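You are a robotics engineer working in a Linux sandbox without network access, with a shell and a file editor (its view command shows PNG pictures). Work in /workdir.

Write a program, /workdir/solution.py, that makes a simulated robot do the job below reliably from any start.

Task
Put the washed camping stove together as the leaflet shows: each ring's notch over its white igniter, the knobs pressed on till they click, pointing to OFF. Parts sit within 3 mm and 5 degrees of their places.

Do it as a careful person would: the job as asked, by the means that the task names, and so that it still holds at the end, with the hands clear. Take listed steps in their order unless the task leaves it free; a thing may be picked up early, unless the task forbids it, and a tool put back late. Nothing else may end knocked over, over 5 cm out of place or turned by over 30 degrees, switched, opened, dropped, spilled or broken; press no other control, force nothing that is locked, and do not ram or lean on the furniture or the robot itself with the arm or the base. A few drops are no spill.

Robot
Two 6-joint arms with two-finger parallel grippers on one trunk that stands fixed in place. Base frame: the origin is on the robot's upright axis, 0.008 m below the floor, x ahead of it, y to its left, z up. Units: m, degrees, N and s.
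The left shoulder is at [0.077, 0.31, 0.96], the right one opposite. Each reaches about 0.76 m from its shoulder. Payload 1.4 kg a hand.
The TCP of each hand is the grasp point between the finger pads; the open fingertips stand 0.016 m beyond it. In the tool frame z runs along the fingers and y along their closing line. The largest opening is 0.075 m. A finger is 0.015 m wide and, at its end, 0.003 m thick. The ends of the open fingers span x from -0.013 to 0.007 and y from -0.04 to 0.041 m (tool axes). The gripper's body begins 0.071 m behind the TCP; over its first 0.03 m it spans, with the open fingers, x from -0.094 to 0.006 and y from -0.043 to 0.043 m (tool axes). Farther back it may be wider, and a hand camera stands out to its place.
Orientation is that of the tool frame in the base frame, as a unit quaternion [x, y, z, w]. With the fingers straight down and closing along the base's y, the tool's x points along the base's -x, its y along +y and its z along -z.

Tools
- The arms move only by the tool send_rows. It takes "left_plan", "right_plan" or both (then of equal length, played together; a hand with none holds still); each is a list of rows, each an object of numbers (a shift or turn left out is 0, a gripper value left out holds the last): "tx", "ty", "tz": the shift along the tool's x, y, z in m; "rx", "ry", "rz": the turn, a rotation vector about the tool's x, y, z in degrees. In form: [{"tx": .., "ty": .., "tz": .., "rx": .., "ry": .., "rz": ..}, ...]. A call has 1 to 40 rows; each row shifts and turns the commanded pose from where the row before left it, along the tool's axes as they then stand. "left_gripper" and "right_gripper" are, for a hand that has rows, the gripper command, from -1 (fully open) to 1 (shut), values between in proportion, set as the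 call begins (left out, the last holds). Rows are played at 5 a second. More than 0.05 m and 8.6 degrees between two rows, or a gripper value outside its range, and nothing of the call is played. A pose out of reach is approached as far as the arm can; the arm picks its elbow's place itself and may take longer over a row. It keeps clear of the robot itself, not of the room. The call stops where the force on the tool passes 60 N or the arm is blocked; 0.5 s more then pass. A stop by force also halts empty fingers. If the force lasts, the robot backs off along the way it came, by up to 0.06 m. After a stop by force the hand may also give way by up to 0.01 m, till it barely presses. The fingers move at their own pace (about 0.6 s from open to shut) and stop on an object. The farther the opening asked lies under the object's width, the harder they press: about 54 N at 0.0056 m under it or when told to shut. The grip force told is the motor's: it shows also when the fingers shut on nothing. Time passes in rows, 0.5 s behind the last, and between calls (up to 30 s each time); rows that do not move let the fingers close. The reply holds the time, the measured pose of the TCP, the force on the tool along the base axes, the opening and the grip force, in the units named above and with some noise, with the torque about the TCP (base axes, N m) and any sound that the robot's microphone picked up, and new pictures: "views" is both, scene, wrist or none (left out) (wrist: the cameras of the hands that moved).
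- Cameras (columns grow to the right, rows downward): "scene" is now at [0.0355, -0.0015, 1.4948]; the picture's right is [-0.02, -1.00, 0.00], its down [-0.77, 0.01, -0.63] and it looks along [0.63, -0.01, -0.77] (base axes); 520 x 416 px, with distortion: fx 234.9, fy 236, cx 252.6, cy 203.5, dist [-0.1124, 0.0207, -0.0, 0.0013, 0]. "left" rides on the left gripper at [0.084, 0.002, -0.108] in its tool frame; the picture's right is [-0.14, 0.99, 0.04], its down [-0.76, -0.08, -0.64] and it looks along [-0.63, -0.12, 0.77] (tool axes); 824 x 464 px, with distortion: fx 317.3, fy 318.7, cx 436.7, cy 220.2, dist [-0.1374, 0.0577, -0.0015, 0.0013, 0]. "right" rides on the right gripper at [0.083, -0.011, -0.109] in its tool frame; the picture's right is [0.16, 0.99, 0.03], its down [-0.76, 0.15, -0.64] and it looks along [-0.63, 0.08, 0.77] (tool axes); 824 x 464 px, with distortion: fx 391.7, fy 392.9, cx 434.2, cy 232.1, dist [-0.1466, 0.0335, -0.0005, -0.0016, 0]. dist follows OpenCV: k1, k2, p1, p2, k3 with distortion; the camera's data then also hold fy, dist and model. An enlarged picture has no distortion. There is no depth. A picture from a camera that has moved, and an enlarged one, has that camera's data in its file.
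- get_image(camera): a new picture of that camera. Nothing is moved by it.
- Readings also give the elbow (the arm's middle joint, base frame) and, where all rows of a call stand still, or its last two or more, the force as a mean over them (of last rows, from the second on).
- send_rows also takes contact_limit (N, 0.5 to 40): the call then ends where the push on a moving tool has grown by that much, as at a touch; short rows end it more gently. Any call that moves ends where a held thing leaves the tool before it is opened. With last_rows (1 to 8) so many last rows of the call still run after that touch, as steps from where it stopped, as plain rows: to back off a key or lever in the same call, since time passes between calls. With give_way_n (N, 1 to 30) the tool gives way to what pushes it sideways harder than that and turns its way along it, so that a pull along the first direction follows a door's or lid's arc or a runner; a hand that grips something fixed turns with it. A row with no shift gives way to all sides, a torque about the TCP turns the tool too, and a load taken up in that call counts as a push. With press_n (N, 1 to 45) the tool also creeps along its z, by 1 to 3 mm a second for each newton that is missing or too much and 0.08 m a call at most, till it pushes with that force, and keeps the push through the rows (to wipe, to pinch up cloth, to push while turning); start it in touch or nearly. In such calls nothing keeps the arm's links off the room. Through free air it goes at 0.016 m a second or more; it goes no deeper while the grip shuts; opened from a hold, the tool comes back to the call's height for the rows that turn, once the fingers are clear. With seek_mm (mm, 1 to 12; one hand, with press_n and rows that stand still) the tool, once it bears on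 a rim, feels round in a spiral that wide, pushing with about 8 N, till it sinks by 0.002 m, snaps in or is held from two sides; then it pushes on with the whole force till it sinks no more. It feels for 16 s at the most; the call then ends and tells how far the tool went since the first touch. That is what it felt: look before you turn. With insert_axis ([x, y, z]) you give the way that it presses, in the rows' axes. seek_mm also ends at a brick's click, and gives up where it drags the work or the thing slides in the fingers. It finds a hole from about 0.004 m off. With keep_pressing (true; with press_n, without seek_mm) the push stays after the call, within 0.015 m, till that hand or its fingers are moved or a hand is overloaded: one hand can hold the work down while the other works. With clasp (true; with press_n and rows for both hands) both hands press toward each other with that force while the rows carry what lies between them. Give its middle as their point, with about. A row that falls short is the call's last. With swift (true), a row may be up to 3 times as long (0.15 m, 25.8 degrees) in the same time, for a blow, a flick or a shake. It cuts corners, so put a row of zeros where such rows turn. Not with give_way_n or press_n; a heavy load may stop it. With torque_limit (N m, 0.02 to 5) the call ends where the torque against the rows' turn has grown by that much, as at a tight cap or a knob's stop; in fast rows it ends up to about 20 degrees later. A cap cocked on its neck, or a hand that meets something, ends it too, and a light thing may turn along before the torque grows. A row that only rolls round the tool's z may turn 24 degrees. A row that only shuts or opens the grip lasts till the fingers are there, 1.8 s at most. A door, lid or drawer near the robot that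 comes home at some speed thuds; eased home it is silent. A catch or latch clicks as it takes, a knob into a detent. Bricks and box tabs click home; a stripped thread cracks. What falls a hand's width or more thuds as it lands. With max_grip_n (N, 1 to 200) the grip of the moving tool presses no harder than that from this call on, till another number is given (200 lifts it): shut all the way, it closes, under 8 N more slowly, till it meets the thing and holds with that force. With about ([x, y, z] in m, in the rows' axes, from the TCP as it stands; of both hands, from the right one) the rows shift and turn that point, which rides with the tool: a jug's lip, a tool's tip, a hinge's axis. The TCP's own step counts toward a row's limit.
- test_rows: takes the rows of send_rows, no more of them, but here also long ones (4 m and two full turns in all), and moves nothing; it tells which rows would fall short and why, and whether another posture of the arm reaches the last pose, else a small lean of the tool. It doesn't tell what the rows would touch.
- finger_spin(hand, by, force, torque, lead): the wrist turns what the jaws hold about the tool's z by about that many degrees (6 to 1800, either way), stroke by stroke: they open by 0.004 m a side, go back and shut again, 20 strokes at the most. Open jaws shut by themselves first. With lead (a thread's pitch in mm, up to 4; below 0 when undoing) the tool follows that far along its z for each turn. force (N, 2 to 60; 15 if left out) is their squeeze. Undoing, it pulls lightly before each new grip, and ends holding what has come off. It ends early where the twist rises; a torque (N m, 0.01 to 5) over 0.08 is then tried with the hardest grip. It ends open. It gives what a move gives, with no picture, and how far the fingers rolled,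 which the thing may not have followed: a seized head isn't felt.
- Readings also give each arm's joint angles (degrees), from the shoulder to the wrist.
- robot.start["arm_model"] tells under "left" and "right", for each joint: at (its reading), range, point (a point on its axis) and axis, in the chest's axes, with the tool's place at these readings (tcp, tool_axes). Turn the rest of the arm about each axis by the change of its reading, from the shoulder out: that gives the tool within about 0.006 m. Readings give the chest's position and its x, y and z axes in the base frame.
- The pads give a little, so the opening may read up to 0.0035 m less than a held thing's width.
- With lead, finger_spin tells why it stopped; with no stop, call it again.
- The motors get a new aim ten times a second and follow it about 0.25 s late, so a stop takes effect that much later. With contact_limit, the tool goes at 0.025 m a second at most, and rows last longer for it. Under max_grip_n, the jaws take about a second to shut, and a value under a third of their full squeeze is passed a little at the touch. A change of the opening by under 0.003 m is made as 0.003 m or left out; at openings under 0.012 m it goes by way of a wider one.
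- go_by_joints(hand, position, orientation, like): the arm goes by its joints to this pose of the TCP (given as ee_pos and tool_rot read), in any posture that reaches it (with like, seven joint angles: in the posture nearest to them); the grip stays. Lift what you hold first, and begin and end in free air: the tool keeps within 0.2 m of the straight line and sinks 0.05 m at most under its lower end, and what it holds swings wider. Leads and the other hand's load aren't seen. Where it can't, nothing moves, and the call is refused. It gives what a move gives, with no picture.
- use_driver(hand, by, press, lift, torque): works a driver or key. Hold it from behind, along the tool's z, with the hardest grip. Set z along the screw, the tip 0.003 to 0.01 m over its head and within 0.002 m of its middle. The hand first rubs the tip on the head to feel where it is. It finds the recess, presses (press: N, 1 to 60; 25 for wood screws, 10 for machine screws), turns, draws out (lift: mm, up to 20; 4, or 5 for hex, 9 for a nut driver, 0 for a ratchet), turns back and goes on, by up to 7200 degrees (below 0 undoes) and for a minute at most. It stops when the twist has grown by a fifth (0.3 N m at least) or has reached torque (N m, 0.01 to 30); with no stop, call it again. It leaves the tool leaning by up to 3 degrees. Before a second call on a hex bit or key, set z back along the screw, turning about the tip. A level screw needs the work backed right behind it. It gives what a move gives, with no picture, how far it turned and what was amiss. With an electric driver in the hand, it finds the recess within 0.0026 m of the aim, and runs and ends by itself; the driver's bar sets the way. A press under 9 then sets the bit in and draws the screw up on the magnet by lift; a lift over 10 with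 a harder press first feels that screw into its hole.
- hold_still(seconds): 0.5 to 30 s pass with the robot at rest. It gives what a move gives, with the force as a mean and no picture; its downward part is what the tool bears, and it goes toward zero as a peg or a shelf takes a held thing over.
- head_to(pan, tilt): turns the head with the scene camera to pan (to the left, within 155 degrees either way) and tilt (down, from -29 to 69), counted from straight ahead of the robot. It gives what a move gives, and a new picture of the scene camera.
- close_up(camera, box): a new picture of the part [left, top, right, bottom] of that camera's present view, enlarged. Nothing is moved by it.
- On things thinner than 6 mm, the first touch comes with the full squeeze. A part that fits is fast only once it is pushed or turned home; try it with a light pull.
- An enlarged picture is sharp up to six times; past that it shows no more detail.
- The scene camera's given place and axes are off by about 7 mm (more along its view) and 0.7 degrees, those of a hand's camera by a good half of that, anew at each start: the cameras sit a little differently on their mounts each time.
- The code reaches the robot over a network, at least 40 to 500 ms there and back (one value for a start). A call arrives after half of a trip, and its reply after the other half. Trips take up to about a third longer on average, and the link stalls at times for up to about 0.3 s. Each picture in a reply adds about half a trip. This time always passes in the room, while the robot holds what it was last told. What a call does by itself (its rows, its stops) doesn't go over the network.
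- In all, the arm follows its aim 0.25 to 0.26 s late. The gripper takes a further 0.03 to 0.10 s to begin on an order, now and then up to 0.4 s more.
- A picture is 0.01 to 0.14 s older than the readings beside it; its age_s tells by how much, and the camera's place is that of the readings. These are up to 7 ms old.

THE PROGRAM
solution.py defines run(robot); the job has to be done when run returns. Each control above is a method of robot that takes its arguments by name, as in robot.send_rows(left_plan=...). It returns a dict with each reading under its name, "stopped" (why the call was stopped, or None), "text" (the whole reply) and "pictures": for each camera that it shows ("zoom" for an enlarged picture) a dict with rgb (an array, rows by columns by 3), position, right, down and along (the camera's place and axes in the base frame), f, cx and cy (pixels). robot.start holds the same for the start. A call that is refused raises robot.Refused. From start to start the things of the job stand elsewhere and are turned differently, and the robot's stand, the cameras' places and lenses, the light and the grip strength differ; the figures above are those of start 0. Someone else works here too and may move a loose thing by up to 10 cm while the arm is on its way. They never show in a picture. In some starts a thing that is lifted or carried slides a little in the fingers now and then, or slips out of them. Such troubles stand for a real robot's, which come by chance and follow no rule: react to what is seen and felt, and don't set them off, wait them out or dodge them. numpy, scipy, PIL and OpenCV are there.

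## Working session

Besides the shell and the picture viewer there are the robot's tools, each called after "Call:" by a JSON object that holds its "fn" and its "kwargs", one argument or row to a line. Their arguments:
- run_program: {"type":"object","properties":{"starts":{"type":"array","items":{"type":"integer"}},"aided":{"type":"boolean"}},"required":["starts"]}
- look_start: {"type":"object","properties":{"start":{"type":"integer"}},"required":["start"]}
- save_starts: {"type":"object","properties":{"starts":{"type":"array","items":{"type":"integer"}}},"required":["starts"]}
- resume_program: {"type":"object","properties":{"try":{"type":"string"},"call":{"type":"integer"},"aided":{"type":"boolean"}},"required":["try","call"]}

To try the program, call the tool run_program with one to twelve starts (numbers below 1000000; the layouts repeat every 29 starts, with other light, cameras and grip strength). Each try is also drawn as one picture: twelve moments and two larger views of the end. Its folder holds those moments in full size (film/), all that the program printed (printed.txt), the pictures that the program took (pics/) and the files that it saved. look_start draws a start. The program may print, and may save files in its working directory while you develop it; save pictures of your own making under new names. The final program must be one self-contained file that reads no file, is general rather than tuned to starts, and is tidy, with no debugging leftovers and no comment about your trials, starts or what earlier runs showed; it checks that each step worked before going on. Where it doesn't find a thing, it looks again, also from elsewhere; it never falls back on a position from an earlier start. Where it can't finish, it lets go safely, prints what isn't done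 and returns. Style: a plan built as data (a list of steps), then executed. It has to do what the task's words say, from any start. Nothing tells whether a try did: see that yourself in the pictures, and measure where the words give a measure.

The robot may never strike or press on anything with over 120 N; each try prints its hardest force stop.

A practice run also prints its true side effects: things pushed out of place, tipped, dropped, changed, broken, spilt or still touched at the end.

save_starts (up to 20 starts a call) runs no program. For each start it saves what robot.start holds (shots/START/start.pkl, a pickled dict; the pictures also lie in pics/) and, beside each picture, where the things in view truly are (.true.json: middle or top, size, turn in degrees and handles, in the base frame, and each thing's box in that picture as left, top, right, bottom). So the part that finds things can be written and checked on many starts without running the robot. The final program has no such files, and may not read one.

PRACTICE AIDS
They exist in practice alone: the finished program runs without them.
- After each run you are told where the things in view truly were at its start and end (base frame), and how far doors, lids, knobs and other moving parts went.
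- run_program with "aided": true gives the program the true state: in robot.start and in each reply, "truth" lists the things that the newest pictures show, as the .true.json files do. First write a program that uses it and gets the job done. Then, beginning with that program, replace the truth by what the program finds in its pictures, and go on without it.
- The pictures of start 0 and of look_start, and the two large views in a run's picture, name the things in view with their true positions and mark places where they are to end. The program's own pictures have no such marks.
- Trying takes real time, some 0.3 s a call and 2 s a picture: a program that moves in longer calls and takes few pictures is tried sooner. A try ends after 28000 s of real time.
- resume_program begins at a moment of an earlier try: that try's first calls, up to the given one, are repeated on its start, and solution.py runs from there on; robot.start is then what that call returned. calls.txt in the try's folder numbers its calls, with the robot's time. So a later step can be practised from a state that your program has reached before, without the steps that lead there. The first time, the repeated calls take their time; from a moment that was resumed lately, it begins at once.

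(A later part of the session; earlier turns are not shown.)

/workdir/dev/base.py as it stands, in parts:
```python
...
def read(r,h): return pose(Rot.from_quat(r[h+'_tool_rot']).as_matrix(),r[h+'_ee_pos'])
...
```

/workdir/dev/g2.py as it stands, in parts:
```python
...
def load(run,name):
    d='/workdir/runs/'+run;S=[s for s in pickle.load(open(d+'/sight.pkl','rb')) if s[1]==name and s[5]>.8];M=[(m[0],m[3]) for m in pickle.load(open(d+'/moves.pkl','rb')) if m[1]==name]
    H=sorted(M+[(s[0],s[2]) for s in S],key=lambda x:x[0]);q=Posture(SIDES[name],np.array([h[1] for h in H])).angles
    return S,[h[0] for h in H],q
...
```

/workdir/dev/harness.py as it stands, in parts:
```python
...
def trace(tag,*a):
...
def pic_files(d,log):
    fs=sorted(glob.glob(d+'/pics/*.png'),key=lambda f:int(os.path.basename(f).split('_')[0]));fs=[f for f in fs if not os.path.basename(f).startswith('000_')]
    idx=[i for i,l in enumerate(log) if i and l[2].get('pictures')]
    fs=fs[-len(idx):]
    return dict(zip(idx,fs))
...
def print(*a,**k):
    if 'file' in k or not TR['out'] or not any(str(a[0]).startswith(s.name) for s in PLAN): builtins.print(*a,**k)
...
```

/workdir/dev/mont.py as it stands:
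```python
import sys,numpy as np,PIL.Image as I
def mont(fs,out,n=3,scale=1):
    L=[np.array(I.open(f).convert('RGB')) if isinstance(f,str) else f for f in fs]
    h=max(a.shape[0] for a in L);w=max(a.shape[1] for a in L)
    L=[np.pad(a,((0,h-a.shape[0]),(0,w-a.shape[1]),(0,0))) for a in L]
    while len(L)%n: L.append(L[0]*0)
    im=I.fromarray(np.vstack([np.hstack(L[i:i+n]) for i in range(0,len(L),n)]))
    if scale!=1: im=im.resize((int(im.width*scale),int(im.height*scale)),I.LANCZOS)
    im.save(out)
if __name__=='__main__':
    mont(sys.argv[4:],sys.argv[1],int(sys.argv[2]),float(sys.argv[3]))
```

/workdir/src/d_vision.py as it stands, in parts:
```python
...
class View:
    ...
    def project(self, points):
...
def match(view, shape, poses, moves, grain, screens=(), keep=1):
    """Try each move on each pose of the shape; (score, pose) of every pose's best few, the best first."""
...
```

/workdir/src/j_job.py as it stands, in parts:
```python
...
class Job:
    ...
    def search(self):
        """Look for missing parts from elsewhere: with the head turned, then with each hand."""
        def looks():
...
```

```bash
cd /workdir && cat src/a_geometry.py src/b_shape.py src/c_models.py
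```

```text
import functools
import itertools
import re
from dataclasses import dataclass, field, replace

import cv2
import numpy as np
from scipy.ndimage import maximum_filter1d, median_filter, uniform_filter1d
from scipy.signal import correlate
from scipy.spatial import ConvexHull
from scipy.spatial.transform import Rotation

MM = 0.001
DEG = np.pi / 180
UP = np.array([0.0, 0.0, 1.0])
inv = np.linalg.inv
norm = np.linalg.norm


# ---------------------------------------------------------------- geometry

def rotation(vectors):
    vectors = np.array(vectors, float)
    return Rotation.from_rotvec(vectors.reshape(-1, 3)).as_matrix().reshape(*vectors.shape, 3)


def rotation_vector(matrix):
    return Rotation.from_matrix(matrix[:3, :3]).as_rotvec()


def frame(axes=np.eye(3), origin=(0, 0, 0)):
    poses = np.tile(np.eye(4), (*np.broadcast_shapes(np.shape(axes)[:-2], np.shape(origin)[:-1]), 1, 1))
    poses[..., :3, :3], poses[..., :3, 3] = axes, origin
    return poses


def upright(origin, yaw=0.0):
    return frame(rotation(np.multiply.outer(yaw, UP)), origin)


def raised(poses, height):
    return frame(origin=np.multiply.outer(height, UP)) @ poses


def apply(poses, points):
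    origins = poses[..., None, :3, 3] if poses.ndim > 2 else poses[:3, 3]
    return np.asarray(points, float) @ poses[..., :3, :3].swapaxes(-1, -2) + origins


def nudged(poses, steps):
    """Each pose shifted by its step[:3] and turned by step[3:] about its own origin, in outer axes."""
    return frame(rotation(steps[..., 3:]) @ poses[..., :3, :3], poses[..., :3, 3] + steps[..., :3])


def offset(start, end):
    """The step that nudges one pose into another."""
    return np.r_[end[:3, 3] - start[:3, 3], rotation_vector(end[:3, :3] @ start[:3, :3].T)]


def yaw_of(pose):
    return np.arctan2(pose[1, 0] - pose[0, 1], pose[0, 0] + pose[1, 1])


def tilt_of(pose):
    return np.arccos(np.clip(pose[2, 2], -1, 1))


def wrapped(angle, period=2 * np.pi):
    return (angle + period / 2) % period - period / 2


def unit(vectors):
    return vectors / (norm(vectors, axis=-1, keepdims=True) + 1e-12)


def dot(a, b):
    return np.einsum("...i,...i->...", a, b)


def circle(radius, corners=32, middle=(0, 0)):
    angles = np.arange(corners) * 2 * np.pi / corners
    return np.c_[np.cos(angles), np.sin(angles)] * radius + middle


def rectangle(x0, x1, y0, y1):
    return np.array([[x0, y0], [x1, y0], [x1, y1], [x0, y1]], float)


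def level(outline, z):
    return np.c_[outline, np.full(len(outline), float(z))]


def distance(start, end):
    """How far apart two poses are, with a turn counted as its arc at a hand's length."""
    return norm(offset(start, end) * [1, 1, 1, 0.15, 0.15, 0.15])
# ---------------------------------------------------------------- shapes

DARK, SHADED, LIGHT = 0.0, 0.5, 1.0


class Shape:
    """A thing as the cameras see it: convex blocks, and short edges between faces of known tone.

    It is drawn in millimetres at nominal size and stored in metres. Each edge row holds its
    middle, its run, the normals of the faces on its left and right, and their two tones.
    """

    def __init__(self, tint=(0.75, 0.25, 0.0)):
        self.tint = tint
        self.edges = np.zeros((0, 14))
        self.faces = []                  # the planes of each block
        self.balls = np.zeros((0, 4))    # and a ball round it

    def add_edges(self, starts, ends, normals, tones, pieces=1):
        run = (ends - starts) / pieces * MM
        left, right = (np.broadcast_to(normal, starts.shape) for normal in normals)
        for piece in range(pieces):
            rows = np.c_[starts * MM + run * (piece + 0.5), run, left, right,
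                         np.tile(tones, (len(starts), 1))]
            self.edges = np.r_[self.edges, rows]

    def add_mark(self, outline, tone=DARK, pieces=1, sides=slice(None)):
        """A flat patch of colour; the outline runs anticlockwise as seen from outside."""
        normal = unit(np.cross(outline[1] - outline[0], outline[2] - outline[1]))
        self.add_edges(outline[sides], np.roll(outline, -1, 0)[sides], (normal, normal),
                       (tone, DARK if tone == LIGHT else LIGHT), pieces)

    def add_block(self, corners):
        middle = corners.mean(0)
        self.balls = np.r_[self.balls, [np.r_[middle, norm(corners - middle, axis=1).max()] * MM]]
        self.faces.append(np.unique(ConvexHull(corners * MM).equations.round(6), axis=0))

    def add_loft(self, outlines, tones=DARK, pieces=(1, 2), solid=True):
        """A body through a stack of outlines; tones are those of its foot, each band and its top."""
        stack = np.array(outlines, float)
        ahead = np.roll(stack, -1, 1)
        axis = np.tile(unit(stack[-1].mean(0) - stack[0].mean(0)), (1, stack.shape[1], 1))
        normals = np.r_[-axis, unit(np.cross((ahead - stack)[:-1], np.diff(stack, axis=0))), axis]
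        tones = np.broadcast_to(tones, len(normals))
        for i, outline in enumerate(stack):
            self.add_edges(outline, ahead[i], normals[[i + 1, i]], tones[[i + 1, i]], pieces[0])
            if i:
                self.add_edges(stack[i - 1], outline, (np.roll(normals[i], 1, 0), normals[i]),
                               tones[[i, i]], pieces[1])
        if solid:
            self.add_block(stack.reshape(-1, 3))

    def add_turned(self, profile, tones=DARK, middle=(0, 0), corners=32):
        self.add_loft([level(circle(radius, corners, middle), z) for radius, z in profile], tones)

    def scaled(self, scale):
        shape = Shape(self.tint)
        shape.edges = np.c_[self.edges[:, :6] * scale, self.edges[:, 6:]]
        shape.balls = self.balls * scale
        shape.faces = [faces * [1, 1, 1, scale] for faces in self.faces]
        return shape

    def hides(self, points, eye, margin):
        """Which points lie behind this shape, grown by a margin, as seen from the eye."""
        hidden = np.zeros(len(points), bool)
        rays = eye - points
        sights = eye - self.balls[:, :3]
        passing = dot(sights, sights) - (unit(rays) @ sights.T) ** 2 < (self.balls[:, 3] + 2 * abs(margin)) ** 2
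        for block in np.flatnonzero(passing.any(0)):
            near, faces = np.flatnonzero(passing[:, block]), self.faces[block]
            rate = rays[near] @ faces[:, :3].T + 1e-12
            cross = (margin - faces[:, 3] - points[near] @ faces[:, :3].T) / rate
            enter = np.where(rate < 0, cross, 0).max(1, initial=0)
            leave = np.where(rate > 0, cross, 1).min(1, initial=1)
            hidden[near[enter < leave]] = True
        return hidden

    def seen_from(self, eye):
        """The edges that show from the eye, and for each +1 if its left is the darker side, else -1."""
        sight = unit(eye - self.edges[:, :3])
        facing = np.c_[dot(sight, self.edges[:, 6:9]), dot(sight, self.edges[:, 9:12])] > 0
        left, right = np.where(facing, self.edges[:, 12:], LIGHT).T
        shown = np.flatnonzero(left != right)
        # An outline is lost in front of the same shape as well as behind it.
        start = np.where(facing[shown].all(1), 0.5 * MM, -0.3)[:, None]
        shown = shown[~self.hides(self.edges[shown, :3] + sight[shown] * start, eye, -0.05 * MM)]
        return shown, np.sign(right - left)[shown]
# ---------------------------------------------------------------- the stove, its parts and the fingers

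# Nominal millimetres. The stove's frame lies in the middle of its top plate, x to the right, y to the back.
STOVE_HALF, STOVE_HEIGHT = (240, 120), 58.2
BAYS, BURNER_Y, SPINDLE_Y = (-155, 0, 155), 33.6, -86.4
WELL_HALF, WELL_DEPTH, SPINDLE_WIDTH = 65.5, 4.9, 6
BURNER_TOP, IGNITER_TOP, SPINDLE_TOP, COLLAR_TOP = 7.6, 18, 12.7, 2.7
DOTS = ((-24.9, -86.35, 3.84), (-17.0, -107.85, 2.26))
RING_RADIUS = {"small": 19, "medium": 23, "large": 27}
RING_SLOTS = {"small": 16, "medium": 19, "large": 22}
RING_SPIGOT, RING_TOP, NOTCH, CAP_SPIGOT, POST = 11, 25, 7, 5, 59
# Cuts through a finger, in the tool frame: z, back x, front x, inner y, outer y.
FINGER_SECTIONS = ((-53, -80, 6.6, 2.4, 24.7), (-35, -49.9, 6.6, 2.4, 17.25), (-11, -28.8, 6.6, 0.55, 7.3),
                   (15, -6.3, 6.8, 0, 2.5), (16.2, -3.95, 5.0, 0, 2.45))


def stove_shape(sizes):
    shape = Shape(tint=(0.0, 0.8, 0.2))
    wall = np.array([[-60, WELL_HALF, -WELL_DEPTH], [60, WELL_HALF, -WELL_DEPTH],
                     [60, WELL_HALF, -0.4], [-60, WELL_HALF, -0.4]])
    for x, size in zip(BAYS, sizes):
        radius, middle = RING_RADIUS[size] + 0.9, (x, BURNER_Y)
        for dx, y, dot_radius in DOTS:
            shape.add_mark(level(circle(dot_radius, 20, (x + dx, y)), 0))
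        shape.add_mark(level([[x, -66.42], [x + 4.36, -58.26], [x - 4.36, -58.26]], 0), pieces=5)
        for side in range(4):
            shape.add_mark(apply(upright([*middle, 0], side * np.pi / 2), wall), pieces=16, sides=[0, 2])
        shape.add_loft([level(circle(radius, 48, middle), z) for z in (-WELL_DEPTH, 8.0)],
                       (LIGHT, SHADED, LIGHT), solid=False)
        shape.add_block(np.vstack([level(circle(radius, 12, middle), z) for z in (-WELL_DEPTH, 7.0)]))
        add_bore(shape, radius / 2 + 0.15, 8.1, middle)
    shape.add_block(np.vstack([level(rectangle(-240, 240, -119, 120), z) for z in (-STOVE_HEIGHT, -WELL_DEPTH - 0.5)]))
    return shape


def add_bore(shape, radius, z, middle=(0, 0)):
    """The mouth of a round hole, whose far wall shows darker than the face around it."""
    rim, inward = level(circle(radius, 32, middle), z), -level(circle(1, 32), 0)
    shape.add_edges(rim, np.roll(rim, -1, 0), (inward, inward), (SHADED, LIGHT))


def slot_angles(size):
    """Where a ring's flame slots lie, counted from its notch."""
    first = np.arcsin(NOTCH / 2 / RING_RADIUS[size]) + 12.2 * DEG
    return np.linspace(first, 2 * np.pi - first, RING_SLOTS[size])


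def ring_shape(size):
    """A burner ring standing on its spigot, with the notch toward -y."""
    shape, radius = Shape(), RING_RADIUS[size]
    side = np.array([[radius + 0.1, y, z] for y, z in rectangle(-0.8, 0.8, 20.3, RING_TOP)])
    top = level(rectangle(radius - 1.9, radius + 0.1, -0.8, 0.8), RING_TOP)
    for angle in slot_angles(size):
        turn = upright((0, 0, 0), angle - np.pi / 2)
        shape.add_mark(apply(turn, top), sides=[0, 2, 3])
        shape.add_mark(apply(turn, side), sides=[1, 3], pieces=2)
        shape.add_mark(apply(turn, side), sides=[0])
    shape.add_mark(level(circle(radius / 2 - 4.0, 24), 18.2))
    add_bore(shape, radius - 8.15, RING_TOP - 0.45)
    inner, outer = circle(radius - 7.8, 12), circle(radius - 0.5, 12)
    for i in range(12):
        wall = np.array([inner[i - 1], inner[i], outer[i], outer[i - 1]])
        shape.add_block(np.r_[level(wall, RING_SPIGOT), level(wall, RING_TOP - 0.3)])
    shape.add_block(np.r_[level(circle(radius / 2, 12), 0), level(circle(radius / 2, 12), 17)])
    shape.add_block(np.r_[level(inner, RING_SPIGOT), level(inner, 17)])
    return shape


def cap_shape(size):
    shape, radius = Shape(), RING_RADIUS[size] + 2
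    shape.add_turned([(radius, CAP_SPIGOT), (radius, 9.15), (radius - 1, 9.9), (radius * 0.6, 10.6), (1, 11)],
                     corners=64)
    shape.add_turned([(radius - 11.2, 0.2), (radius - 11.2, CAP_SPIGOT + 1)])
    return shape


def knob_shape():
    """A knob with its white pointer toward +y."""
    def bar(radius, z):
        corner = circle(radius, 8, (3.2, 13.25))[:3]
        half = np.r_[corner, corner[::-1] * [-1, 1]]
        return level(np.r_[half, -half], z)

    shape = Shape()
    shape.add_turned([(18, 0.4), (18, 9.55), (16, 11.75)], corners=48)
    shape.add_loft([bar(2.77, 11), bar(2.77, 21.85), bar(1.96, 23.8), bar(0.3, 24.6)], pieces=(3, 3))
    shape.add_mark(level(rectangle(-1.57, 1.57, 1.9, 14.1), 25), LIGHT, pieces=5)
    return shape


def support_shape():
    shape = Shape()
    bars = ((rectangle(57.75, 64.25, -64.25, 64.25), 0.3, 6.95, (14, 1)),
            (rectangle(54.1, 64.0, -3.75, 3.75), 2.0, 44.2, (1, 6)),
            (rectangle(21.6, 64.0, -3.75, 3.75), 36.3, 44.2, (6, 2)))
    for side, (outline, foot, top, pieces) in itertools.product(range(4), bars):
        turn = upright((0, 0, 0), side * np.pi / 2)
        shape.add_loft([apply(turn, level(outline, z)) for z in (foot, top)], pieces=pieces)
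    shape.edges = shape.edges[norm(shape.edges[:, 3:6], axis=1) > 1.0 * MM]
    return shape


@functools.lru_cache(maxsize=None)
def finger_shape(width):
    """Both fingers and the body behind them, in the tool frame."""
    shape, half = Shape(), width / MM / 2
    for side in (1, -1):
        stack = [level(rectangle(back, front, *sorted([side * (half + inner), side * (half + outer)])), z)
                 for z, back, front, inner, outer in FINGER_SECTIONS]
        shape.add_loft(stack, pieces=(3, 10), solid=False)
        for lower, upper in zip(stack, stack[1:]):
            shape.add_block(np.r_[lower, upper])
    shape.edges = shape.edges[(shape.edges[:, 2] > -52.9 * MM) & (shape.edges[:, 0] > -40 * MM)]
    shape.add_block(np.vstack([level(rectangle(-96, 7, -half - 27, half + 27), z) for z in (-200, -54)]))
    return shape
```

```bash
cd /workdir && cat src/d_vision.py src/e_kinematics.py
```

```text
# ---------------------------------------------------------------- vision

class View:
    """One picture. told is the camera's pose as the robot reports it, pose the best known one."""

    def __init__(self, picture):
        self.rgb = picture["rgb"]
        self.size = np.array(self.rgb.shape[1::-1])
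        self.focal = np.array([picture["f"], picture.get("fy", picture["f"])])
        self.middle = np.array([picture["cx"], picture["cy"]])
        self.dist = picture.get("dist", np.zeros(5))
        axes = Rotation.from_matrix(np.c_[picture["right"], picture["down"], picture["along"]])
        self.told = self.pose = frame(axes.as_matrix(), picture["position"])
        self.cache = {}

    @property
    def eye(self):
        return self.pose[:3, 3]

    def project(self, points):
        local = (points - self.eye) @ self.pose[:3, :3]
        depth = np.maximum(local[..., 2], 1e-4)
        x, y = local[..., 0] / depth, local[..., 1] / depth
        k1, k2, p1, p2, k3 = self.dist
        r = np.minimum(x * x + y * y, 3.5)
        gain = 1 + r * (k1 + r * (k2 + r * k3)) + 2 * np.clip(p1 * y + p2 * x, -0.1, 0.1)
        return np.stack([x * gain + p2 * r, y * gain + p1 * r], -1) * self.focal + self.middle

    def holds(self, pixels, border=3):
        return ((pixels > border) & (pixels < self.size - 1 - border)).all(-1)

    def pixel_size(self, points):
        return np.maximum((points - self.eye) @ self.pose[:3, 2], 0.02) / self.focal[0]

    def relief(self, tint, blur):
        """The brightness less its soft shadows, and the direction of its gradient, fading out where that is weak."""
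        if (tint, blur) not in self.cache:
            grey = self.rgb.astype(np.float32) @ np.array(tint, np.float32)
            grey, soft = (cv2.GaussianBlur(grey, (0, 0), size) for size in (blur, 3 * blur))
            slopes = np.dstack(np.gradient(grey - 0.8 * soft)[::-1])
            slopes /= np.hypot(norm(slopes, axis=2), (grey + 30) / (28 * blur))[..., None]
            self.cache[tint, blur] = grey - 0.8 * soft, slopes
        return self.cache[tint, blur]


def sample(image, pixels, method=cv2.INTER_LINEAR):
    return cv2.remap(image, np.clip(pixels, -9, 9999).astype(np.float32), None, method)


def in_sight(points, eye, screens):
    free = np.ones(len(points), bool)
    for screen, place in screens:
        free &= ~screen.hides(apply(inv(place), points), apply(inv(place), eye), 1.2 * MM)
    return free


def visible_edges(shape, pose, eye, screens):
    """Middles and runs (darker side on the left) of the edges that no screen hides, in the shape's frame."""
    shown, sign = shape.seen_from(apply(inv(pose), eye))
    points, runs = shape.edges[shown, :3], shape.edges[shown, 3:6] * sign[:, None]
    free = in_sight(apply(pose, points), eye, screens)
    return points[free], runs[free]


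def drawn(view, pose, points, runs):
    """Edges in a picture: their pixels, their normals toward the light side, and their lengths."""
    pixels = view.project(apply(pose, points))
    along = (view.project(apply(pose, points + runs / 10)) - pixels) * 10
    return pixels, unit(along)[:, ::-1] * [-1, 1], norm(along, axis=1)


def grid(reach, step, axes):
    ticks = np.arange(-round(reach / step), round(reach / step) + 1) * step
    return np.array(list(itertools.product(ticks, repeat=len(axes)))) @ axes


def shifts(reach, step, axes=np.eye(3)[:2]):
    return frame(origin=grid(reach, step, axes))


def turns(reach, step, centre):
    return frame(rotation(grid(reach, step, np.eye(3))), centre) @ frame(origin=-centre)


def match(view, shape, poses, moves, grain, screens=(), keep=1):
    """Try each move on each pose of the shape; (score, pose) of every pose's best few, the best first."""
    results = []
    for pose in poses:
        points, runs = visible_edges(shape, pose, view.eye, screens)
        pixels, normals, lengths = drawn(view, pose, points, runs)
        used = np.flatnonzero(view.holds(pixels))
        used = used[::1 + len(used) // 300]
        if len(used) < 12:
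            continue
        points = apply(pose, points[used])
        blur = max(0.75, round(2 * grain / np.median(view.pixel_size(points))) / 2)
        weights = np.minimum(lengths[used], 4 * blur)
        moved = points @ moves[:, :3, :3].transpose(0, 2, 1) + moves[:, None, :3, 3]
        slopes = sample(view.relief(shape.tint, blur)[1], view.project(moved))
        scores = dot(slopes, normals[used]) @ weights / weights.sum()
        results += [(scores[i], moves[i] @ pose) for i in np.argsort(-scores)[:keep]]
    return sorted(results, key=lambda result: -result[0])


def nearest_steps(grey, pixels, normals, lengths, reach):
    """Along each normal, the strongest nearby step from dark to light: its pixel and its steepness."""
    ticks = np.arange(-reach - 1, reach + 1.01, 0.5)
    across = pixels[:, None] + normals[:, None] * ticks[:, None]
    along = (normals[:, ::-1] * [1, -1] * np.minimum(lengths, 8)[:, None])[:, None]
    profile = sum(sample(grey, across + along * share, cv2.INTER_CUBIC) for share in (-0.25, 0, 0.25)) / 3
    slope = profile[:, 2:] - profile[:, :-2]
    before, here, after, ticks = slope[:, :-2], slope[:, 1:-1], slope[:, 2:], ticks[2:-2]
    peaks = np.where((here >= before) & (here > after), here, 0)
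    best = np.arange(len(pixels)), (peaks * np.exp(-(ticks / reach) ** 2)).argmax(1)
    bend = np.minimum(before[best] - 2 * here[best] + after[best], -1e-6)
    shift = ticks[best[1]] + np.clip((before[best] - after[best]) / bend, -1, 1) / 4
    return pixels + normals * shift[:, None], peaks[best]


@dataclass
class Fit:
    pose: np.ndarray
    share: float = 0.0       # of the edges that should show, those found in place
    count: int = 0
    quality: float = 0.0     # the share, lessened where the picture's edges run another way
    doubt: np.ndarray = field(default_factory=lambda: np.eye(6))


def fit(views, shape, guess, spread, reaches, screens=(), about=None, start=None):
    """Lay a shape's edges on those of pictures taken from one place.

    spread is how far the guess may be off along and round the axes of the frame `about`
    (by default upright at the guess); reaches are the search widths of the rounds, in metres.
    """
    about = frame(origin=guess[:3, 3]) if about is None else about
    prior = np.diag(np.asarray(spread, float) ** -2)
    step = np.zeros(6) if start is None else offset(np.eye(4), inv(about) @ start @ inv(guess) @ about)
    result = Fit(guess)

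    def moved(by):
        return about @ nudged(np.eye(4), by) @ inv(about) @ guess

    for reach in reaches:
        pose = moved(step)
        points, runs = visible_edges(shape, pose, views[0].eye, screens)
        seen, facts = [], []
        for view in views:
            pixels, normals, lengths = drawn(view, pose, points, runs)
            used = view.holds(pixels, 5)
            if used.sum() < 4:
                continue
            pixel = view.pixel_size(apply(pose, points[used]))
            width = max(2, round(reach / np.median(pixel)))
            found, steepness = nearest_steps(view.relief(shape.tint, 0.75)[0], pixels[used], normals[used],
                                             lengths[used], width)
            seen.append((view, points[used], found, normals[used]))
            facts.append(np.c_[np.minimum(lengths[used] / 3, 1), steepness > 1.7,
                               np.hypot(0.25, 0.1 * MM / pixel), np.full(len(found), width)])
        if not seen:
            return Fit(guess)
        weight, sharp, noise, width = np.vstack(facts).T

        def misses(by):
            place = moved(by)
            return np.concatenate([dot(view.project(apply(place, where)) - found, normals)
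                                   for view, where, found, normals in seen], -1)

        for narrowing in (2, 4, 6, 8):
            miss = misses(step)
            slope = (misses(step + np.eye(6) * 1e-6) - miss) * 1e6
            trust = weight * sharp / noise ** 2 / (1 + (miss / np.maximum(2 * noise, width / narrowing)) ** 2) ** 2
            doubt = inv(slope * trust @ slope.T / 4 + prior)
            step = step - doubt @ (slope * trust @ miss / 4 + prior @ step)
        good = sharp * (abs(misses(step)) < 3 * noise)
        result = Fit(moved(step), good @ weight / weight.sum(), int(good @ weight), 0.0, doubt)
    agreement = np.concatenate([dot(sample(view.relief(shape.tint, 0.75)[1], found[None])[0], normals)
                                for view, _, found, normals in seen])
    result.quality = (good * np.maximum(agreement, 0)) @ weight / weight.sum()
    return result


class TopView:
    """Pictures laid out on a level plane, as seen from above."""

    CORNER, CELL, CELLS = np.array([0.14, -0.9]), 1.6 * MM, (510, 1150)

    def __init__(self, views, height):
        self.height = height
        points = self.place(np.dstack(np.indices(self.CELLS)))
        self.rgb = np.zeros((*self.CELLS, 3), np.float32)
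        self.known = np.zeros(self.CELLS, bool)
        for view in views:
            pixels = view.project(points)
            inside = view.holds(pixels)
            self.rgb[inside] = sample(view.rgb, pixels)[inside]
            self.known |= inside

    def place(self, cells):
        flat = self.CORNER + cells * self.CELL
        return np.concatenate([flat, np.full_like(flat[..., :1], self.height)], -1)

    def at(self, image, points):
        return sample(image, ((points[..., :2] - self.CORNER) / self.CELL)[None, :, ::-1])[0]

    def blurred(self, image, size):
        return cv2.GaussianBlur(image, (0, 0), size / self.CELL)

    def grain(self):
        """Twice the direction across the edges, as complex numbers that fade out where there is none."""
        rgb = self.blurred(self.rgb, 1.2 * MM)
        down, across = np.gradient(rgb, axis=(0, 1))
        squared = (down + 1j * across) ** 2
        return squared.sum(2) / (abs(squared).sum(2) + (1 + norm(rgb, axis=2) / 50) ** 2)

    def disc(self, size):
        return cv2.getStructuringElement(cv2.MORPH_ELLIPSE, (int(size / self.CELL) | 1,) * 2)

    def peaks(self, image, apart, least, most):
        """Places of the highest local maxima that lie some way apart."""
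        cells = np.argwhere((image >= cv2.dilate(image, self.disc(apart))) & (image > least) & self.known)
        chosen = []
        for point in self.place(cells[np.argsort(-image[tuple(cells.T)])]):
            if len(chosen) < most and all(norm(point - other) > apart for other in chosen):
                chosen.append(point)
        return chosen


def stove_guesses(views, height):
    """(pose, scale) at which the red dots on the stove's top would explain small red spots."""
    top = TopView(views, height)
    red = top.blurred((top.rgb[..., 0] - top.rgb[..., 1]) / (top.rgb.sum(2) + 60), 1.2 * MM)
    rim = top.disc(22 * MM)
    rim[1:-1, 1:-1] &= 1 - cv2.erode(rim, np.ones((3, 3)))[1:-1, 1:-1]
    spots = red - cv2.dilate(red, rim)
    nearby = np.clip(cv2.dilate(spots, top.disc(10 * MM)), 0, 0.08)
    dots = np.array([[bay + x, y, 0] for bay in BAYS for x, y, _ in DOTS]) * MM
    guesses = []
    for left, right in itertools.permutations(top.peaks(spots, 15 * MM, 0.03, 40), 2):
        scale = norm(right - left) / (BAYS[2] * MM)
        if 0.8 < scale < 1.25:
            for first in (0, 2):
                pose = upright(left, np.arctan2(*(right - left)[1::-1])) @ frame(origin=-dots[first] * scale)
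                guesses.append((top.at(nearby, apply(pose, dots * scale)).sum(), pose, scale))
    return [guess[1:] for guess in sorted(guesses, key=lambda guess: -guess[0])[:4]]
# ---------------------------------------------------------------- kinematics

SIDES = {"left": 1, "right": -1}
SHOULDER, SHOULDER_OUT = np.array([0.06, 0.3, 0.96]), 0.02
UPPER_ARM, FOREARM, FOREARM_BEND, WRIST_LINK = 0.264, np.hypot(0.245, 0.06), np.arctan2(0.06, 0.245), 0.074
WRIST = np.array([-0.044, 0.0, -0.1663])
JOINT_LIMITS = np.array([[-110, -80, 34, -86, -82, -113], [110, 110, 160, 86, 82, 113]]) * DEG
STIFFNESS = np.array([80, 80, 80, 10, 10, 10])    # of the joints, in N m a radian
BACKLASH = 0.11 * DEG    # of the shoulder's gear, either way
FLEX = 0.05              # of the links, as a share of the joints' give


def tool_pose(origin, yaw, lean):
    """Fingers pointing down, swung by lean toward the heading yaw, with a level closing line."""
    return upright(origin, yaw) @ frame(rotation((0, np.pi - lean, 0)))


class Posture:
    """An arm's joint angles, axes and pivots for any array of tool poses."""

    def __init__(self, side, poses):
        self.poses = poses
        shoulder = SHOULDER * [1, side, 1]
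        wrist = poses[..., :3, 3] + poses[..., :3, :3] @ WRIST
        out = unit((wrist - shoulder) * [1, 1, 0])
        across, fingers = np.cross(UP, out), poses[..., :3, 2]
        link = unit(fingers - dot(fingers, across)[..., None] * across)
        root, end = shoulder + SHOULDER_OUT * out, wrist - WRIST_LINK * link
        span = end - root
        bend = np.arccos(np.clip((dot(span, span) - UPPER_ARM ** 2 - FOREARM ** 2) / (2 * UPPER_ARM * FOREARM), -1, 1))
        lift = (np.arctan2(dot(span, out), span[..., 2])
                - np.arctan2(FOREARM * np.sin(bend), UPPER_ARM + FOREARM * np.cos(bend)))
        elbow = root + UPPER_ARM * (np.sin(lift)[..., None] * out + np.cos(lift)[..., None] * UP)
        self.angles = np.stack([
            np.arctan2(out[..., 1], out[..., 0]), lift, bend + FOREARM_BEND,
            wrapped(np.arctan2(dot(link, out), link[..., 2]) - lift - bend - FOREARM_BEND),
            np.arcsin(dot(fingers, across)),
            np.arctan2(dot(poses[..., :3, 0], across), dot(poses[..., :3, 1], across))], -1)
        self.axes = np.stack([UP + 0 * out, across, across, across, np.cross(link, across), fingers], -2)
        self.pivots = np.stack([shoulder + 0 * out, root, elbow, end, wrist, wrist], -2)
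        self.leeway = np.minimum(self.angles - JOINT_LIMITS[0], JOINT_LIMITS[1] - self.angles).min(-1)

    def straining(self, force, point):
        """The commands under which the soft joints, in these postures, exert a force at a point of the tool."""
        levers = apply(self.poses, [point]) - self.pivots
        strains = dot(np.cross(levers, force), self.axes) / STIFFNESS
        moves = frame(rotation(self.axes * strains[..., None]), self.pivots) @ frame(origin=-self.pivots)
        return functools.reduce(np.matmul, np.moveaxis(moves, -3, 0)) @ self.poses

    def error_terms(self):
        """How each unknown of a Calibration shifts and turns the tool: one row of six for each."""
        tcp, axes = self.poses[..., None, :3, 3], self.poses[..., :3, :3].swapaxes(-1, -2)
        eye = np.broadcast_to(np.eye(3), axes.shape)
        joints = np.concatenate([np.cross(self.axes, tcp - self.pivots), self.axes], -1)
        weight = self.pivots[..., 5:, :] + 0.06 * axes[..., 2:, :]
        sag = -joints * np.cross(self.axes, weight - self.pivots)[..., 2:]
        base = np.block([[eye, 0 * eye], [np.cross(eye, tcp - self.pivots[..., :1, :]), eye]])
        tool = np.block([[axes, 0 * eye], [0 * eye, axes]])
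        return np.concatenate([joints, base[..., :3, :], joints, sag, base, tool], -2)


class Calibration:
    """A Kalman filter for how far an arm's tool truly lies from its reading.

    Its unknowns are passing errors (joints, position) that fade as the arm moves on, and lasting
    ones: joint offsets, sag under gravity, and the mountings of the arm and of the tool.
    """

    SPREAD = np.r_[[0.001] * 6, [0.0006] * 3, [0.007] * 3, [0.04] * 3, [0.02] * 3, [0.12] * 3,
                   [0.012] * 3, [0.018] * 3, [0.0006] * 3, [0.003] * 3]
    PASSING = np.arange(len(SPREAD)) < 9

    def __init__(self, side):
        self.side = side
        self.errors = np.zeros(len(self.SPREAD))
        self.doubt = np.diag(self.SPREAD ** 2)
        self.measured_at, self.learnt = np.eye(4), (self.errors, self.doubt)

    def correction(self, readings):
        return self.errors @ Posture(self.side, readings).error_terms()

    def true_pose(self, reading):
        return nudged(reading, self.correction(reading))

    def reading_for(self, poses):
        readings = poses
        for _ in range(3):
            readings = nudged(poses, -self.correction(readings))
        return readings

    def fade(self, reading):
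        errors, doubt = self.learnt
        keep = np.where(self.PASSING, np.exp(-distance(self.measured_at, reading) / 0.15), 1)
        self.errors = errors * keep
        self.doubt = doubt * np.outer(keep, keep) + np.diag((1 - keep ** 2) * self.SPREAD ** 2)

    def learn(self, reading, seen, noise):
        """Take in one measured tool pose, an unlikely one as a passing error; returns how unlikely it was."""
        terms = Posture(self.side, reading).error_terms()
        miss = offset(reading, seen) - self.correction(reading)
        surprise = miss @ inv(terms.T @ self.doubt @ terms + noise) @ miss
        self.doubt = self.doubt + np.diag(self.PASSING * self.SPREAD ** 2) * max(surprise - 20, 0) / 10
        scatter = terms.T @ self.doubt @ terms + noise
        gain = self.doubt @ terms @ inv(scatter)
        self.errors = self.errors + gain @ miss
        self.doubt = self.doubt - gain @ scatter @ gain.T
        self.measured_at, self.learnt = reading, (self.errors, self.doubt)
        return surprise
```

```bash
cd /workdir/dev && cat > f1.py <<'E'
from lib import *
ims=[]
for l in looks('035_start3',lambda l:l['n'] in (537,540,566,569,580,607,613,727)):
    v=l['view'];c=np.clip(v.project(l['guess'][:3,3]).astype(int),[200,130],v.size-[200,130]);im=v.rgb[c[1]-130:c[1]+130,c[0]-200:c[0]+200]
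    ims.append((255*(im/255.)**0.6).astype(np.uint8))
d='/workdir/runs/035_start3';L=pickle.load(open(d+'/log.pkl','rb'));F=pic_files(d,L)
for n in (562,563):
    im=np.array(PIL.Image.open(F[n]).convert('RGB'));print(n,L[n][:2],im.shape);ims.append(cv2.resize((255*(im/255.)**0.6).astype(np.uint8)[143:273,160:360],(400,260)))
mont(ims,'/workdir/v/a.png',3)
E
python f1.py; cat t1.py
```

```text
562 ('close_up', {'camera': 'scene', 'box': [217, 201, 304, 270]}) (417, 520, 3)
563 ('close_up', {'camera': 'scene', 'box': [184, 143, 271, 212]}) (417, 520, 3)
from lib import *
def crop(v,c,r=.04,im=None,n=150):
    p=v.project(c);k=int(2*r/v.pixel_size(c));return cv2.resize(cv2.getRectSubPix(v.rgb if im is None else im,(k,k),tuple(map(float,p))),(n,n),interpolation=cv2.INTER_AREA if k>n else cv2.INTER_CUBIC)
def data():
    for f in sorted(glob.glob('/workdir/runs/*/tumbled.pkl')):
        w,look,D,T,W=pickle.load(open(f,'rb'))
        for d in D: yield w,look,d,T,W
if __name__=='__main__':
    R=[[crop(v,d['c']) for v in [d['head']]+[h[0] for h in d['hand']]] for w,look,d,T,W in data()];print([(d['t']['name'],d['t']['tilt']) for _,_,d,_,_ in data()])
    mont([r[i] for i in range(3) for r in R],'/workdir/v/a.png',len(R))
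```

View /workdir/v/a.png

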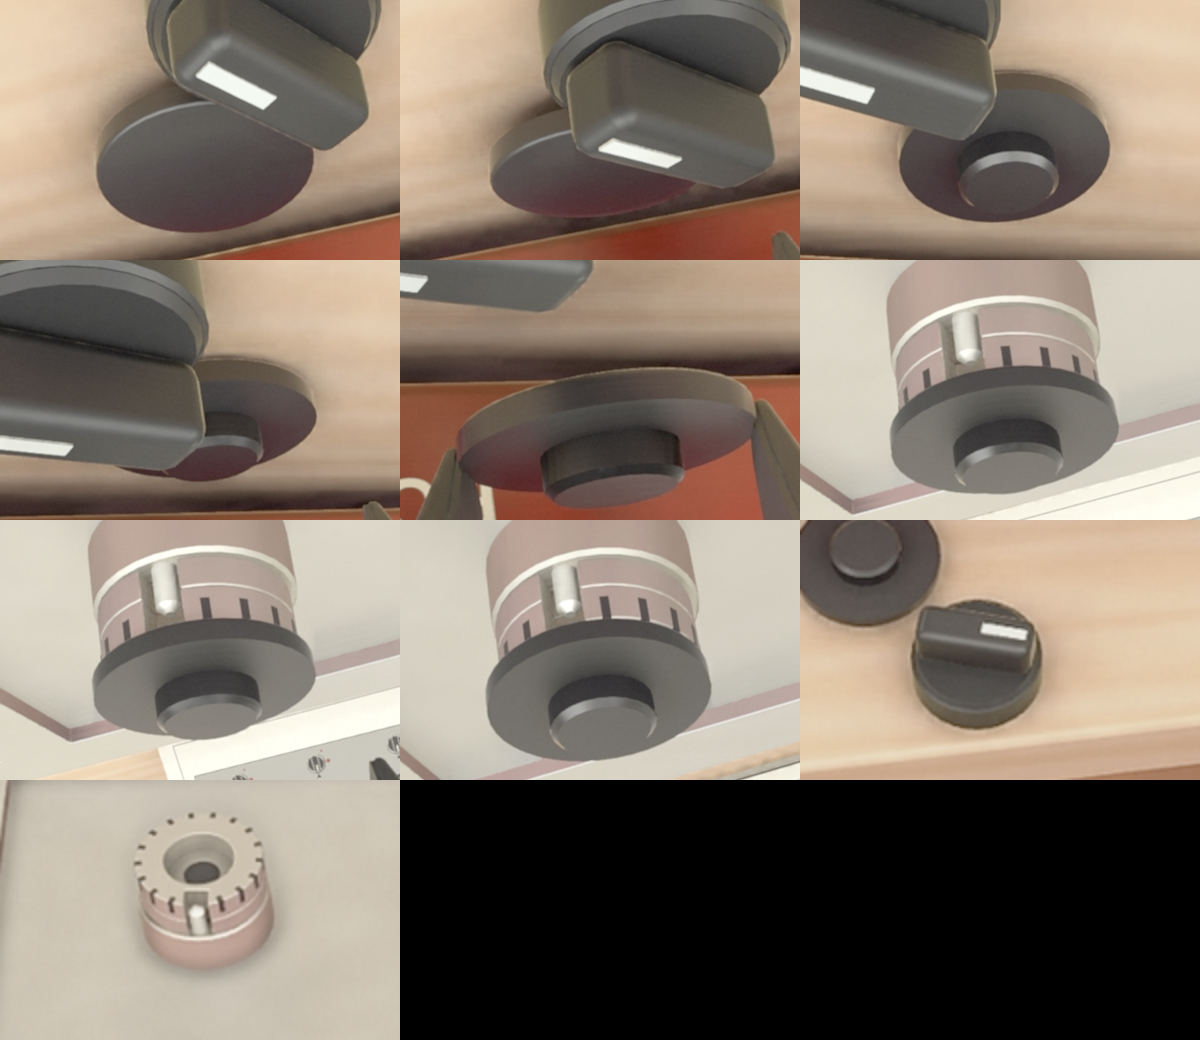

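```bash
cd /workdir/dev && cat > f2.py <<'E'
import re,glob,numpy as np,pickle
np.set_printoptions(precision=1,suppress=True,linewidth=150)
R={}
for d in sorted(glob.glob('/workdir/runs/02[56]*')+glob.glob('/workdir/runs/035*')):
    for l in open(d+'/trace.txt'):
        m=re.match(r'(\d+) seated (.*) \((.*)\) (\w+)',l)
        if m:
            v=np.array(m[3].split(),float);R.setdefault(m[2].split()[-1],[]).append(v)
            if m[4]=='False' or np.hypot(*v[:2])>2: print(d[-11:],l.strip())
        if ' scale ' in l: a,b=l.split()[2:4];print('   ',d[-11:],'scale err %',round(100*(float(a)/float(b)-1),2)) if b!='None' else 0
for k,v in R.items(): v=np.array(v);print(k,len(v),np.median(v,0),1.5*np.median(abs(v-np.median(v,0)),0))
L=pickle.load(open('/workdir/runs/035_start3/log.pkl','rb'))
for n in (1135,1155,1156): print(n,L[n][2]['text'][:900],L[n][2].get('heard'))
E
python f2.py
```

```text
    /025_start2 scale err % -0.09
/025_start2 394 seated small cap (2.2 0.2 0.2 -0.0 0.1 -0.0) True
    025_start21 scale err % -0.19
025_start21 366 seated small cap (1.7 -1.1 0.2 0.1 0.2 0.0) True
    /025_start3 scale err % -0.38
/025_start3 358 seated large cap (2.4 -0.9 -0.0 0.3 0.0 0.0) True
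    /025_start4 scale err % -0.32
    /025_start5 scale err % -0.09
/025_start5 342 seated small cap (2.4 -1.0 0.3 -0.0 0.0 -0.0) True
/025_start5 389 seated large cap (2.6 -0.3 0.4 0.4 0.0 0.0) True
    /025_start6 scale err % -0.19
/025_start6 93 seated large ring (0.2 -0.7 0.2 0.0 -0.1 -5.0) False
    026_start11 scale err % -0.28
    026_start12 scale err % 0.0
026_start12 375 seated medium cap (1.9 -1.2 0.4 -0.0 0.1 -0.0) True
026_start12 458 seated support (-1.7 -1.5 -0.5 0.0 -0.0 -0.1) True
    026_start13 scale err % -0.38
    026_start14 scale err % -0.26
026_start14 291 seated small cap (2.6 -0.5 0.0 -0.2 -0.2 0.0) True
026_start14 334 seated medium cap (1.9 -0.7 -0.2 -0.1 -0.3 -0.0) True
    /026_start5 scale err % -0.09
/026_start5 356 seated small cap (2.3 -0.5 0.1 0.0 0.2 -0.0) True
    /026_start7 scale err % -0.28
/026_start7 254 seated large cap (1.9 1.3 0.3 -0.1 0.1 -0.0) True
    /026_start8 scale err % -0.15
    /026_start9 scale err % -0.28
/026_start9 304 seated small cap (2.2 -0.7 0.3 -0.1 0.1 -0.0) True
    /035_start0 scale err % -0.27
/035_start0 360 seated small cap (3.9 -1.1 -0.3 0.1 -0.1 -0.0) False
/035_start0 397 seated small cap (2.8 -0.4 -0.0 0.1 0.1 -0.0) False
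/035_start0 447 seated small cap (3.8 -1.3 -0.2 0.0 -0.1 -0.0) False
    035_start16 scale err % 0.0
    035_start17 scale err % -0.35
    035_start18 scale err % -0.1
035_start18 315 seated medium cap (2.4 -0.1 0.2 -0.1 0.1 0.0) True
    035_start19 scale err % -0.1
035_start19 352 seated small cap (2.4 -0.7 0.3 -0.2 -0.2 -0.0) True
    035_start20 scale err % -0.38
    /035_start3 scale err % -0.47
/035_start3 423 seated large cap (3.3 -1.4 0.5 0.1 0.1 0.0) False
/035_start3 486 seated large cap (3.5 -1.1 -0.1 0.4 -0.1 0.0) False
/035_start3 527 seated large cap (2.4 -1.1 -0.0 0.3 -0.0 0.0) True
/035_start3 607 seated small cap (0.7 -0.6 1.9 0.1 0.5 0.0) False
/035_start3 645 seated small cap (2.1 0.2 1.9 0.2 0.5 0.0) False
/035_start3 684 seated small cap (1.6 -2.6 2.2 -0.2 0.6 0.0) False
/035_start3 727 seated small cap (1.6 -1.9 1.6 -0.0 0.6 0.0) True
    /035_start5 scale err % -0.09
/035_start5 361 seated small cap (2.2 -0.5 0.5 0.0 0.1 -0.0) True
ring 64 [0.4 0.1 0.2 0.  0.  0. ] [0.4 0.6 0.1 0.  0.  0.3]
cap 68 [ 1.1 -0.1  0.3  0.   0.1  0. ] [1.4 0.8 0.2 0.2 0.2 0. ]
support 55 [ 0.  -0.2  0.2  0.   0.  -0.1] [1.  0.6 0.2 0.  0.2 0.2]
knob 53 [ 0.4  0.2  0.2  0.  -0.3 -0.1] [0.2 0.1 0.2 0.2 0.1 0.5]
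1135 time_s: 1240.7
left_ee_pos: [0.5606, 0.0285, 0.8248]
left_tool_rot: [-0.073, 0.952, 0.023, 0.296]
left_ft_force: [-2.0, 2.7, 2.8]
left_ft_torque: [0.0, 0.64, 0.09]
left_width: 0.0118
left_grip_force: 52.0
left_joint angles: [32.3, 57.7, 0.0, 57.1, 37.8, 111.9, 35.6]
left_elbow: [0.265, 0.1698, 1.1011]
right_ee_pos: [0.1462, -0.5322, 1.0172]
right_tool_rot: [0.569, 0.823, -0.003, 0.006]
right_ft_force: [1.3, -0.1, 0.7]
right_ft_torque: [-0.01, -0.04, 0.01]
right_width: 0.0247
right_grip_force: 0.0
right_joint angles: [-69.6, 4.0, 0.0, 91.8, 83.3, 89.9, -0.4]
right_elbow: [0.0729, -0.336, 1.223]
left joints allow a turn about the tool's z of: [160.0, -80.0]
chest position: [-0.0002, -0.0001, 0.96]
chest axes: [[1.0, 0.0001, 0.0], [-0.0001, 1.0, 0.0], [0.0, 0.0, 1.0]]
head pan, tilt: [5.0, 56.0]
heard: snap
stops so far: 1
stopped in row 2 (left hand): the arm was blocked; the commanded pos snap
1155 time_s: 1267.2
left_ee_pos: [0.1518, 0.5356, 1.0313]
left_tool_rot: [-0.567, 0.823, 0.024, -0.018]
left_ft_force: [0.1, -0.9, 0.3]
left_ft_torque: [-0.02, -0.03, 0.03]
left_width: 0.0247
left_grip_force: 0.0
left_joint angles: [-66.8, 6.6, 0.0, 86.0, 87.7, 93.4, 2.3]
left_elbow: [0.08, 0.346, 1.2221]
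left hand out of reach, approached as far as the arm can: row 1 (row 1: joint 4 at its end (1 is at the shoulder); short by 0.018 m and 2.0 degrees)
right_ee_pos: [0.1462, -0.5322, 1.0172]
right_tool_rot: [0.569, 0.823, -0.003, 0.006]
right_ft_force: [-0.7, 0.0, -0.1]
right_ft_torque: [0.02, -0.03, 0.01]
right_width: 0.0247
right_grip_force: 0.1
right_joint angles: [-69.7, 4.1, 0.0, 91.8, 83.4, 89.9, -0.4]
right_elbow: [0.0729, -0.336, 1.223]
left joints allow a turn about the tool's z of: [120.0, -120.0]
chest position: [-0.0001, -0.0001, 0.96]
chest axes: [[1.0, 0.0, 0.0], [0.0, 1.0, 0.0], None
1156 time_s: 1268.7
left_ee_pos: [0.2032, 0.5262, 1.0165]
left_tool_rot: [-0.531, 0.847, 0.014, 0.006]
left_ft_force: [0.5, 0.5, 1.0]
left_mean force: [-0.54, -0.16, 0.26]
left_ft_torque: [-0.03, 0.02, -0.03]
left_width: 0.0247
left_grip_force: 0.1
left_joint angles: [-58.0, 7.9, 0.0, 87.7, 83.1, 91.1, 6.2]
left_elbow: [0.09, 0.348, 1.2221]
right_ee_pos: [0.1462, -0.5322, 1.0172]
right_tool_rot: [0.569, 0.823, -0.003, 0.006]
right_ft_force: [0.6, 0.6, 0.1]
right_mean force: [-0.24, 0.05, -0.15]
right_ft_torque: [-0.03, -0.02, 0.01]
right_width: 0.0247
right_grip_force: 0.2
right_joint angles: [-69.7, 4.1, 0.0, 91.8, 83.4, 89.9, -0.4]
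right_elbow: [0.0729, -0.336, 1.223]
left joints allow a turn about the tool's z of: [130.0, -110.0]
chest position: [-0.0001, -0.0001, 0.96]
chest axes: [[1.0, 0.0, 0.0], [0.0, 1.0, 0.0], [0.0, 0.0, 1.0]]
head pan, tilt: [5.0, 56.0]
stops so far: 1 None
```

```bash
cd /workdir/dev && cat > f3.py <<'E'
import re,glob,numpy as np,pickle,sys
for d in sorted(sum((glob.glob(f'/workdir/runs/{a}*') for a in sys.argv[1:]),[])):
    L=pickle.load(open(d+'/log.pkl','rb'));T=open(d+'/trace.txt').read()
    ev=[(int(m[1]),m[2]) for m in re.finditer(r'(?m)^(\d+) ((?:leg|seated) \w+ \w*|seek|drag)',T)]
    oor=[(i,re.search(r'out of reach.*\((.*)\)',l[2]['text'])[1][:90]) for i,l in enumerate(L) if 'out of reach' in l[2].get('text','')]
    print(d.split('/')[-1],oor[:3])
    for size in('small','medium','large'):
        n=[a for a,b in ev if b==f'seated {size} ring']
        if not n: continue
        Y=[(i,t['yaw']) for i,l in enumerate(L) for t in l[2].get('truth') or [] if t['name']==f'{size} burner ring' and i>=n[-1]]
        if not Y: continue
        out=[];y0=Y[0][1]
        for i,y in Y:
            if abs(y-y0)>1.5: out.append(f"{i}:{y-y0:+.0f} {[b for a,b in ev if a<=i and b[:3]=='leg'][-1][4:]}{' RUB' if (i,'seek') in ev else ''}");y0=y
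        if out: print('    ',size,out[:5])
E
python f3.py 025 026 035
```

```text
025_start2 []
     small ['491:-2 support 2']
     medium ['491:-2 support 2']
     large ['487:-2 support 2', '491:-2 support 2']
025_start21 []
025_start3 []
     medium ['558:+2 support 1']
     large ['533:+6 support 2']
025_start4 []
025_start5 [(582, '1 is at the shoulder); short by 0.013 m and 0.0 degrees'), (779, '1 is at the shoulder); short by 0.009 m and 0.0 degrees')]
     small ['472:+150 support 1']
     medium ['408:+189 support 1', '471:-5 support 1', '472:+24 support 1']
025_start6 []
026_start11 []
026_start12 []
026_start13 []
     large ['405:-3 large cap RUB']
026_start14 []
026_start5 [(656, '1 is at the shoulder); short by 0.011 m and 0.0 degrees'), (817, "row 4: the arm can't take that pose from this posture; short by 0.009 m and 0.0 degrees")]
     medium ['489:+2 support 0']
     large ['578:+188 support 2']
026_start7 []
026_start8 []
026_start9 []
035_start0 [(609, '1 is at the shoulder); short by 0.003 m and 0.0 degrees'), (675, "row 11: the arm can't take that pose from this posture; short by 0.004 m and 0.0 degrees"), (685, '1 is at the shoulder); short by 0.011 m and 0.0 degrees')]
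     small ['351:+2 small cap RUB', '460:+2 small cap', '509:+2 small cap RUB']
035_start16 []
035_start17 []
     large ['298:+2 large cap']
035_start18 []
035_start19 []
035_start20 [(132, '1 is at the shoulder); short by 0.011 m and 0.0 degrees'), (213, '1 is at the shoulder); short by 0.01 m and 0.0 degrees')]
035_start3 [(1155, '1 is at the shoulder); short by 0.018 m and 2.0 degrees'), (1158, '1 is at the shoulder); short by 0.008 m and 1.0 degrees'), (1160, '1 is at the shoulder); short by 0.007 m and 1.0 degrees')]
     small ['1137:-47 knob 2', '1271:-18 knob 2']
     medium ['1137:-47 knob 2', '1271:-18 knob 2']
     large ['412:+2 large cap', '1137:-47 knob 2', '1271:-18 knob 2']
035_start5 []
     large ['408:-2 large cap RUB', '611:-3 support 2']
```

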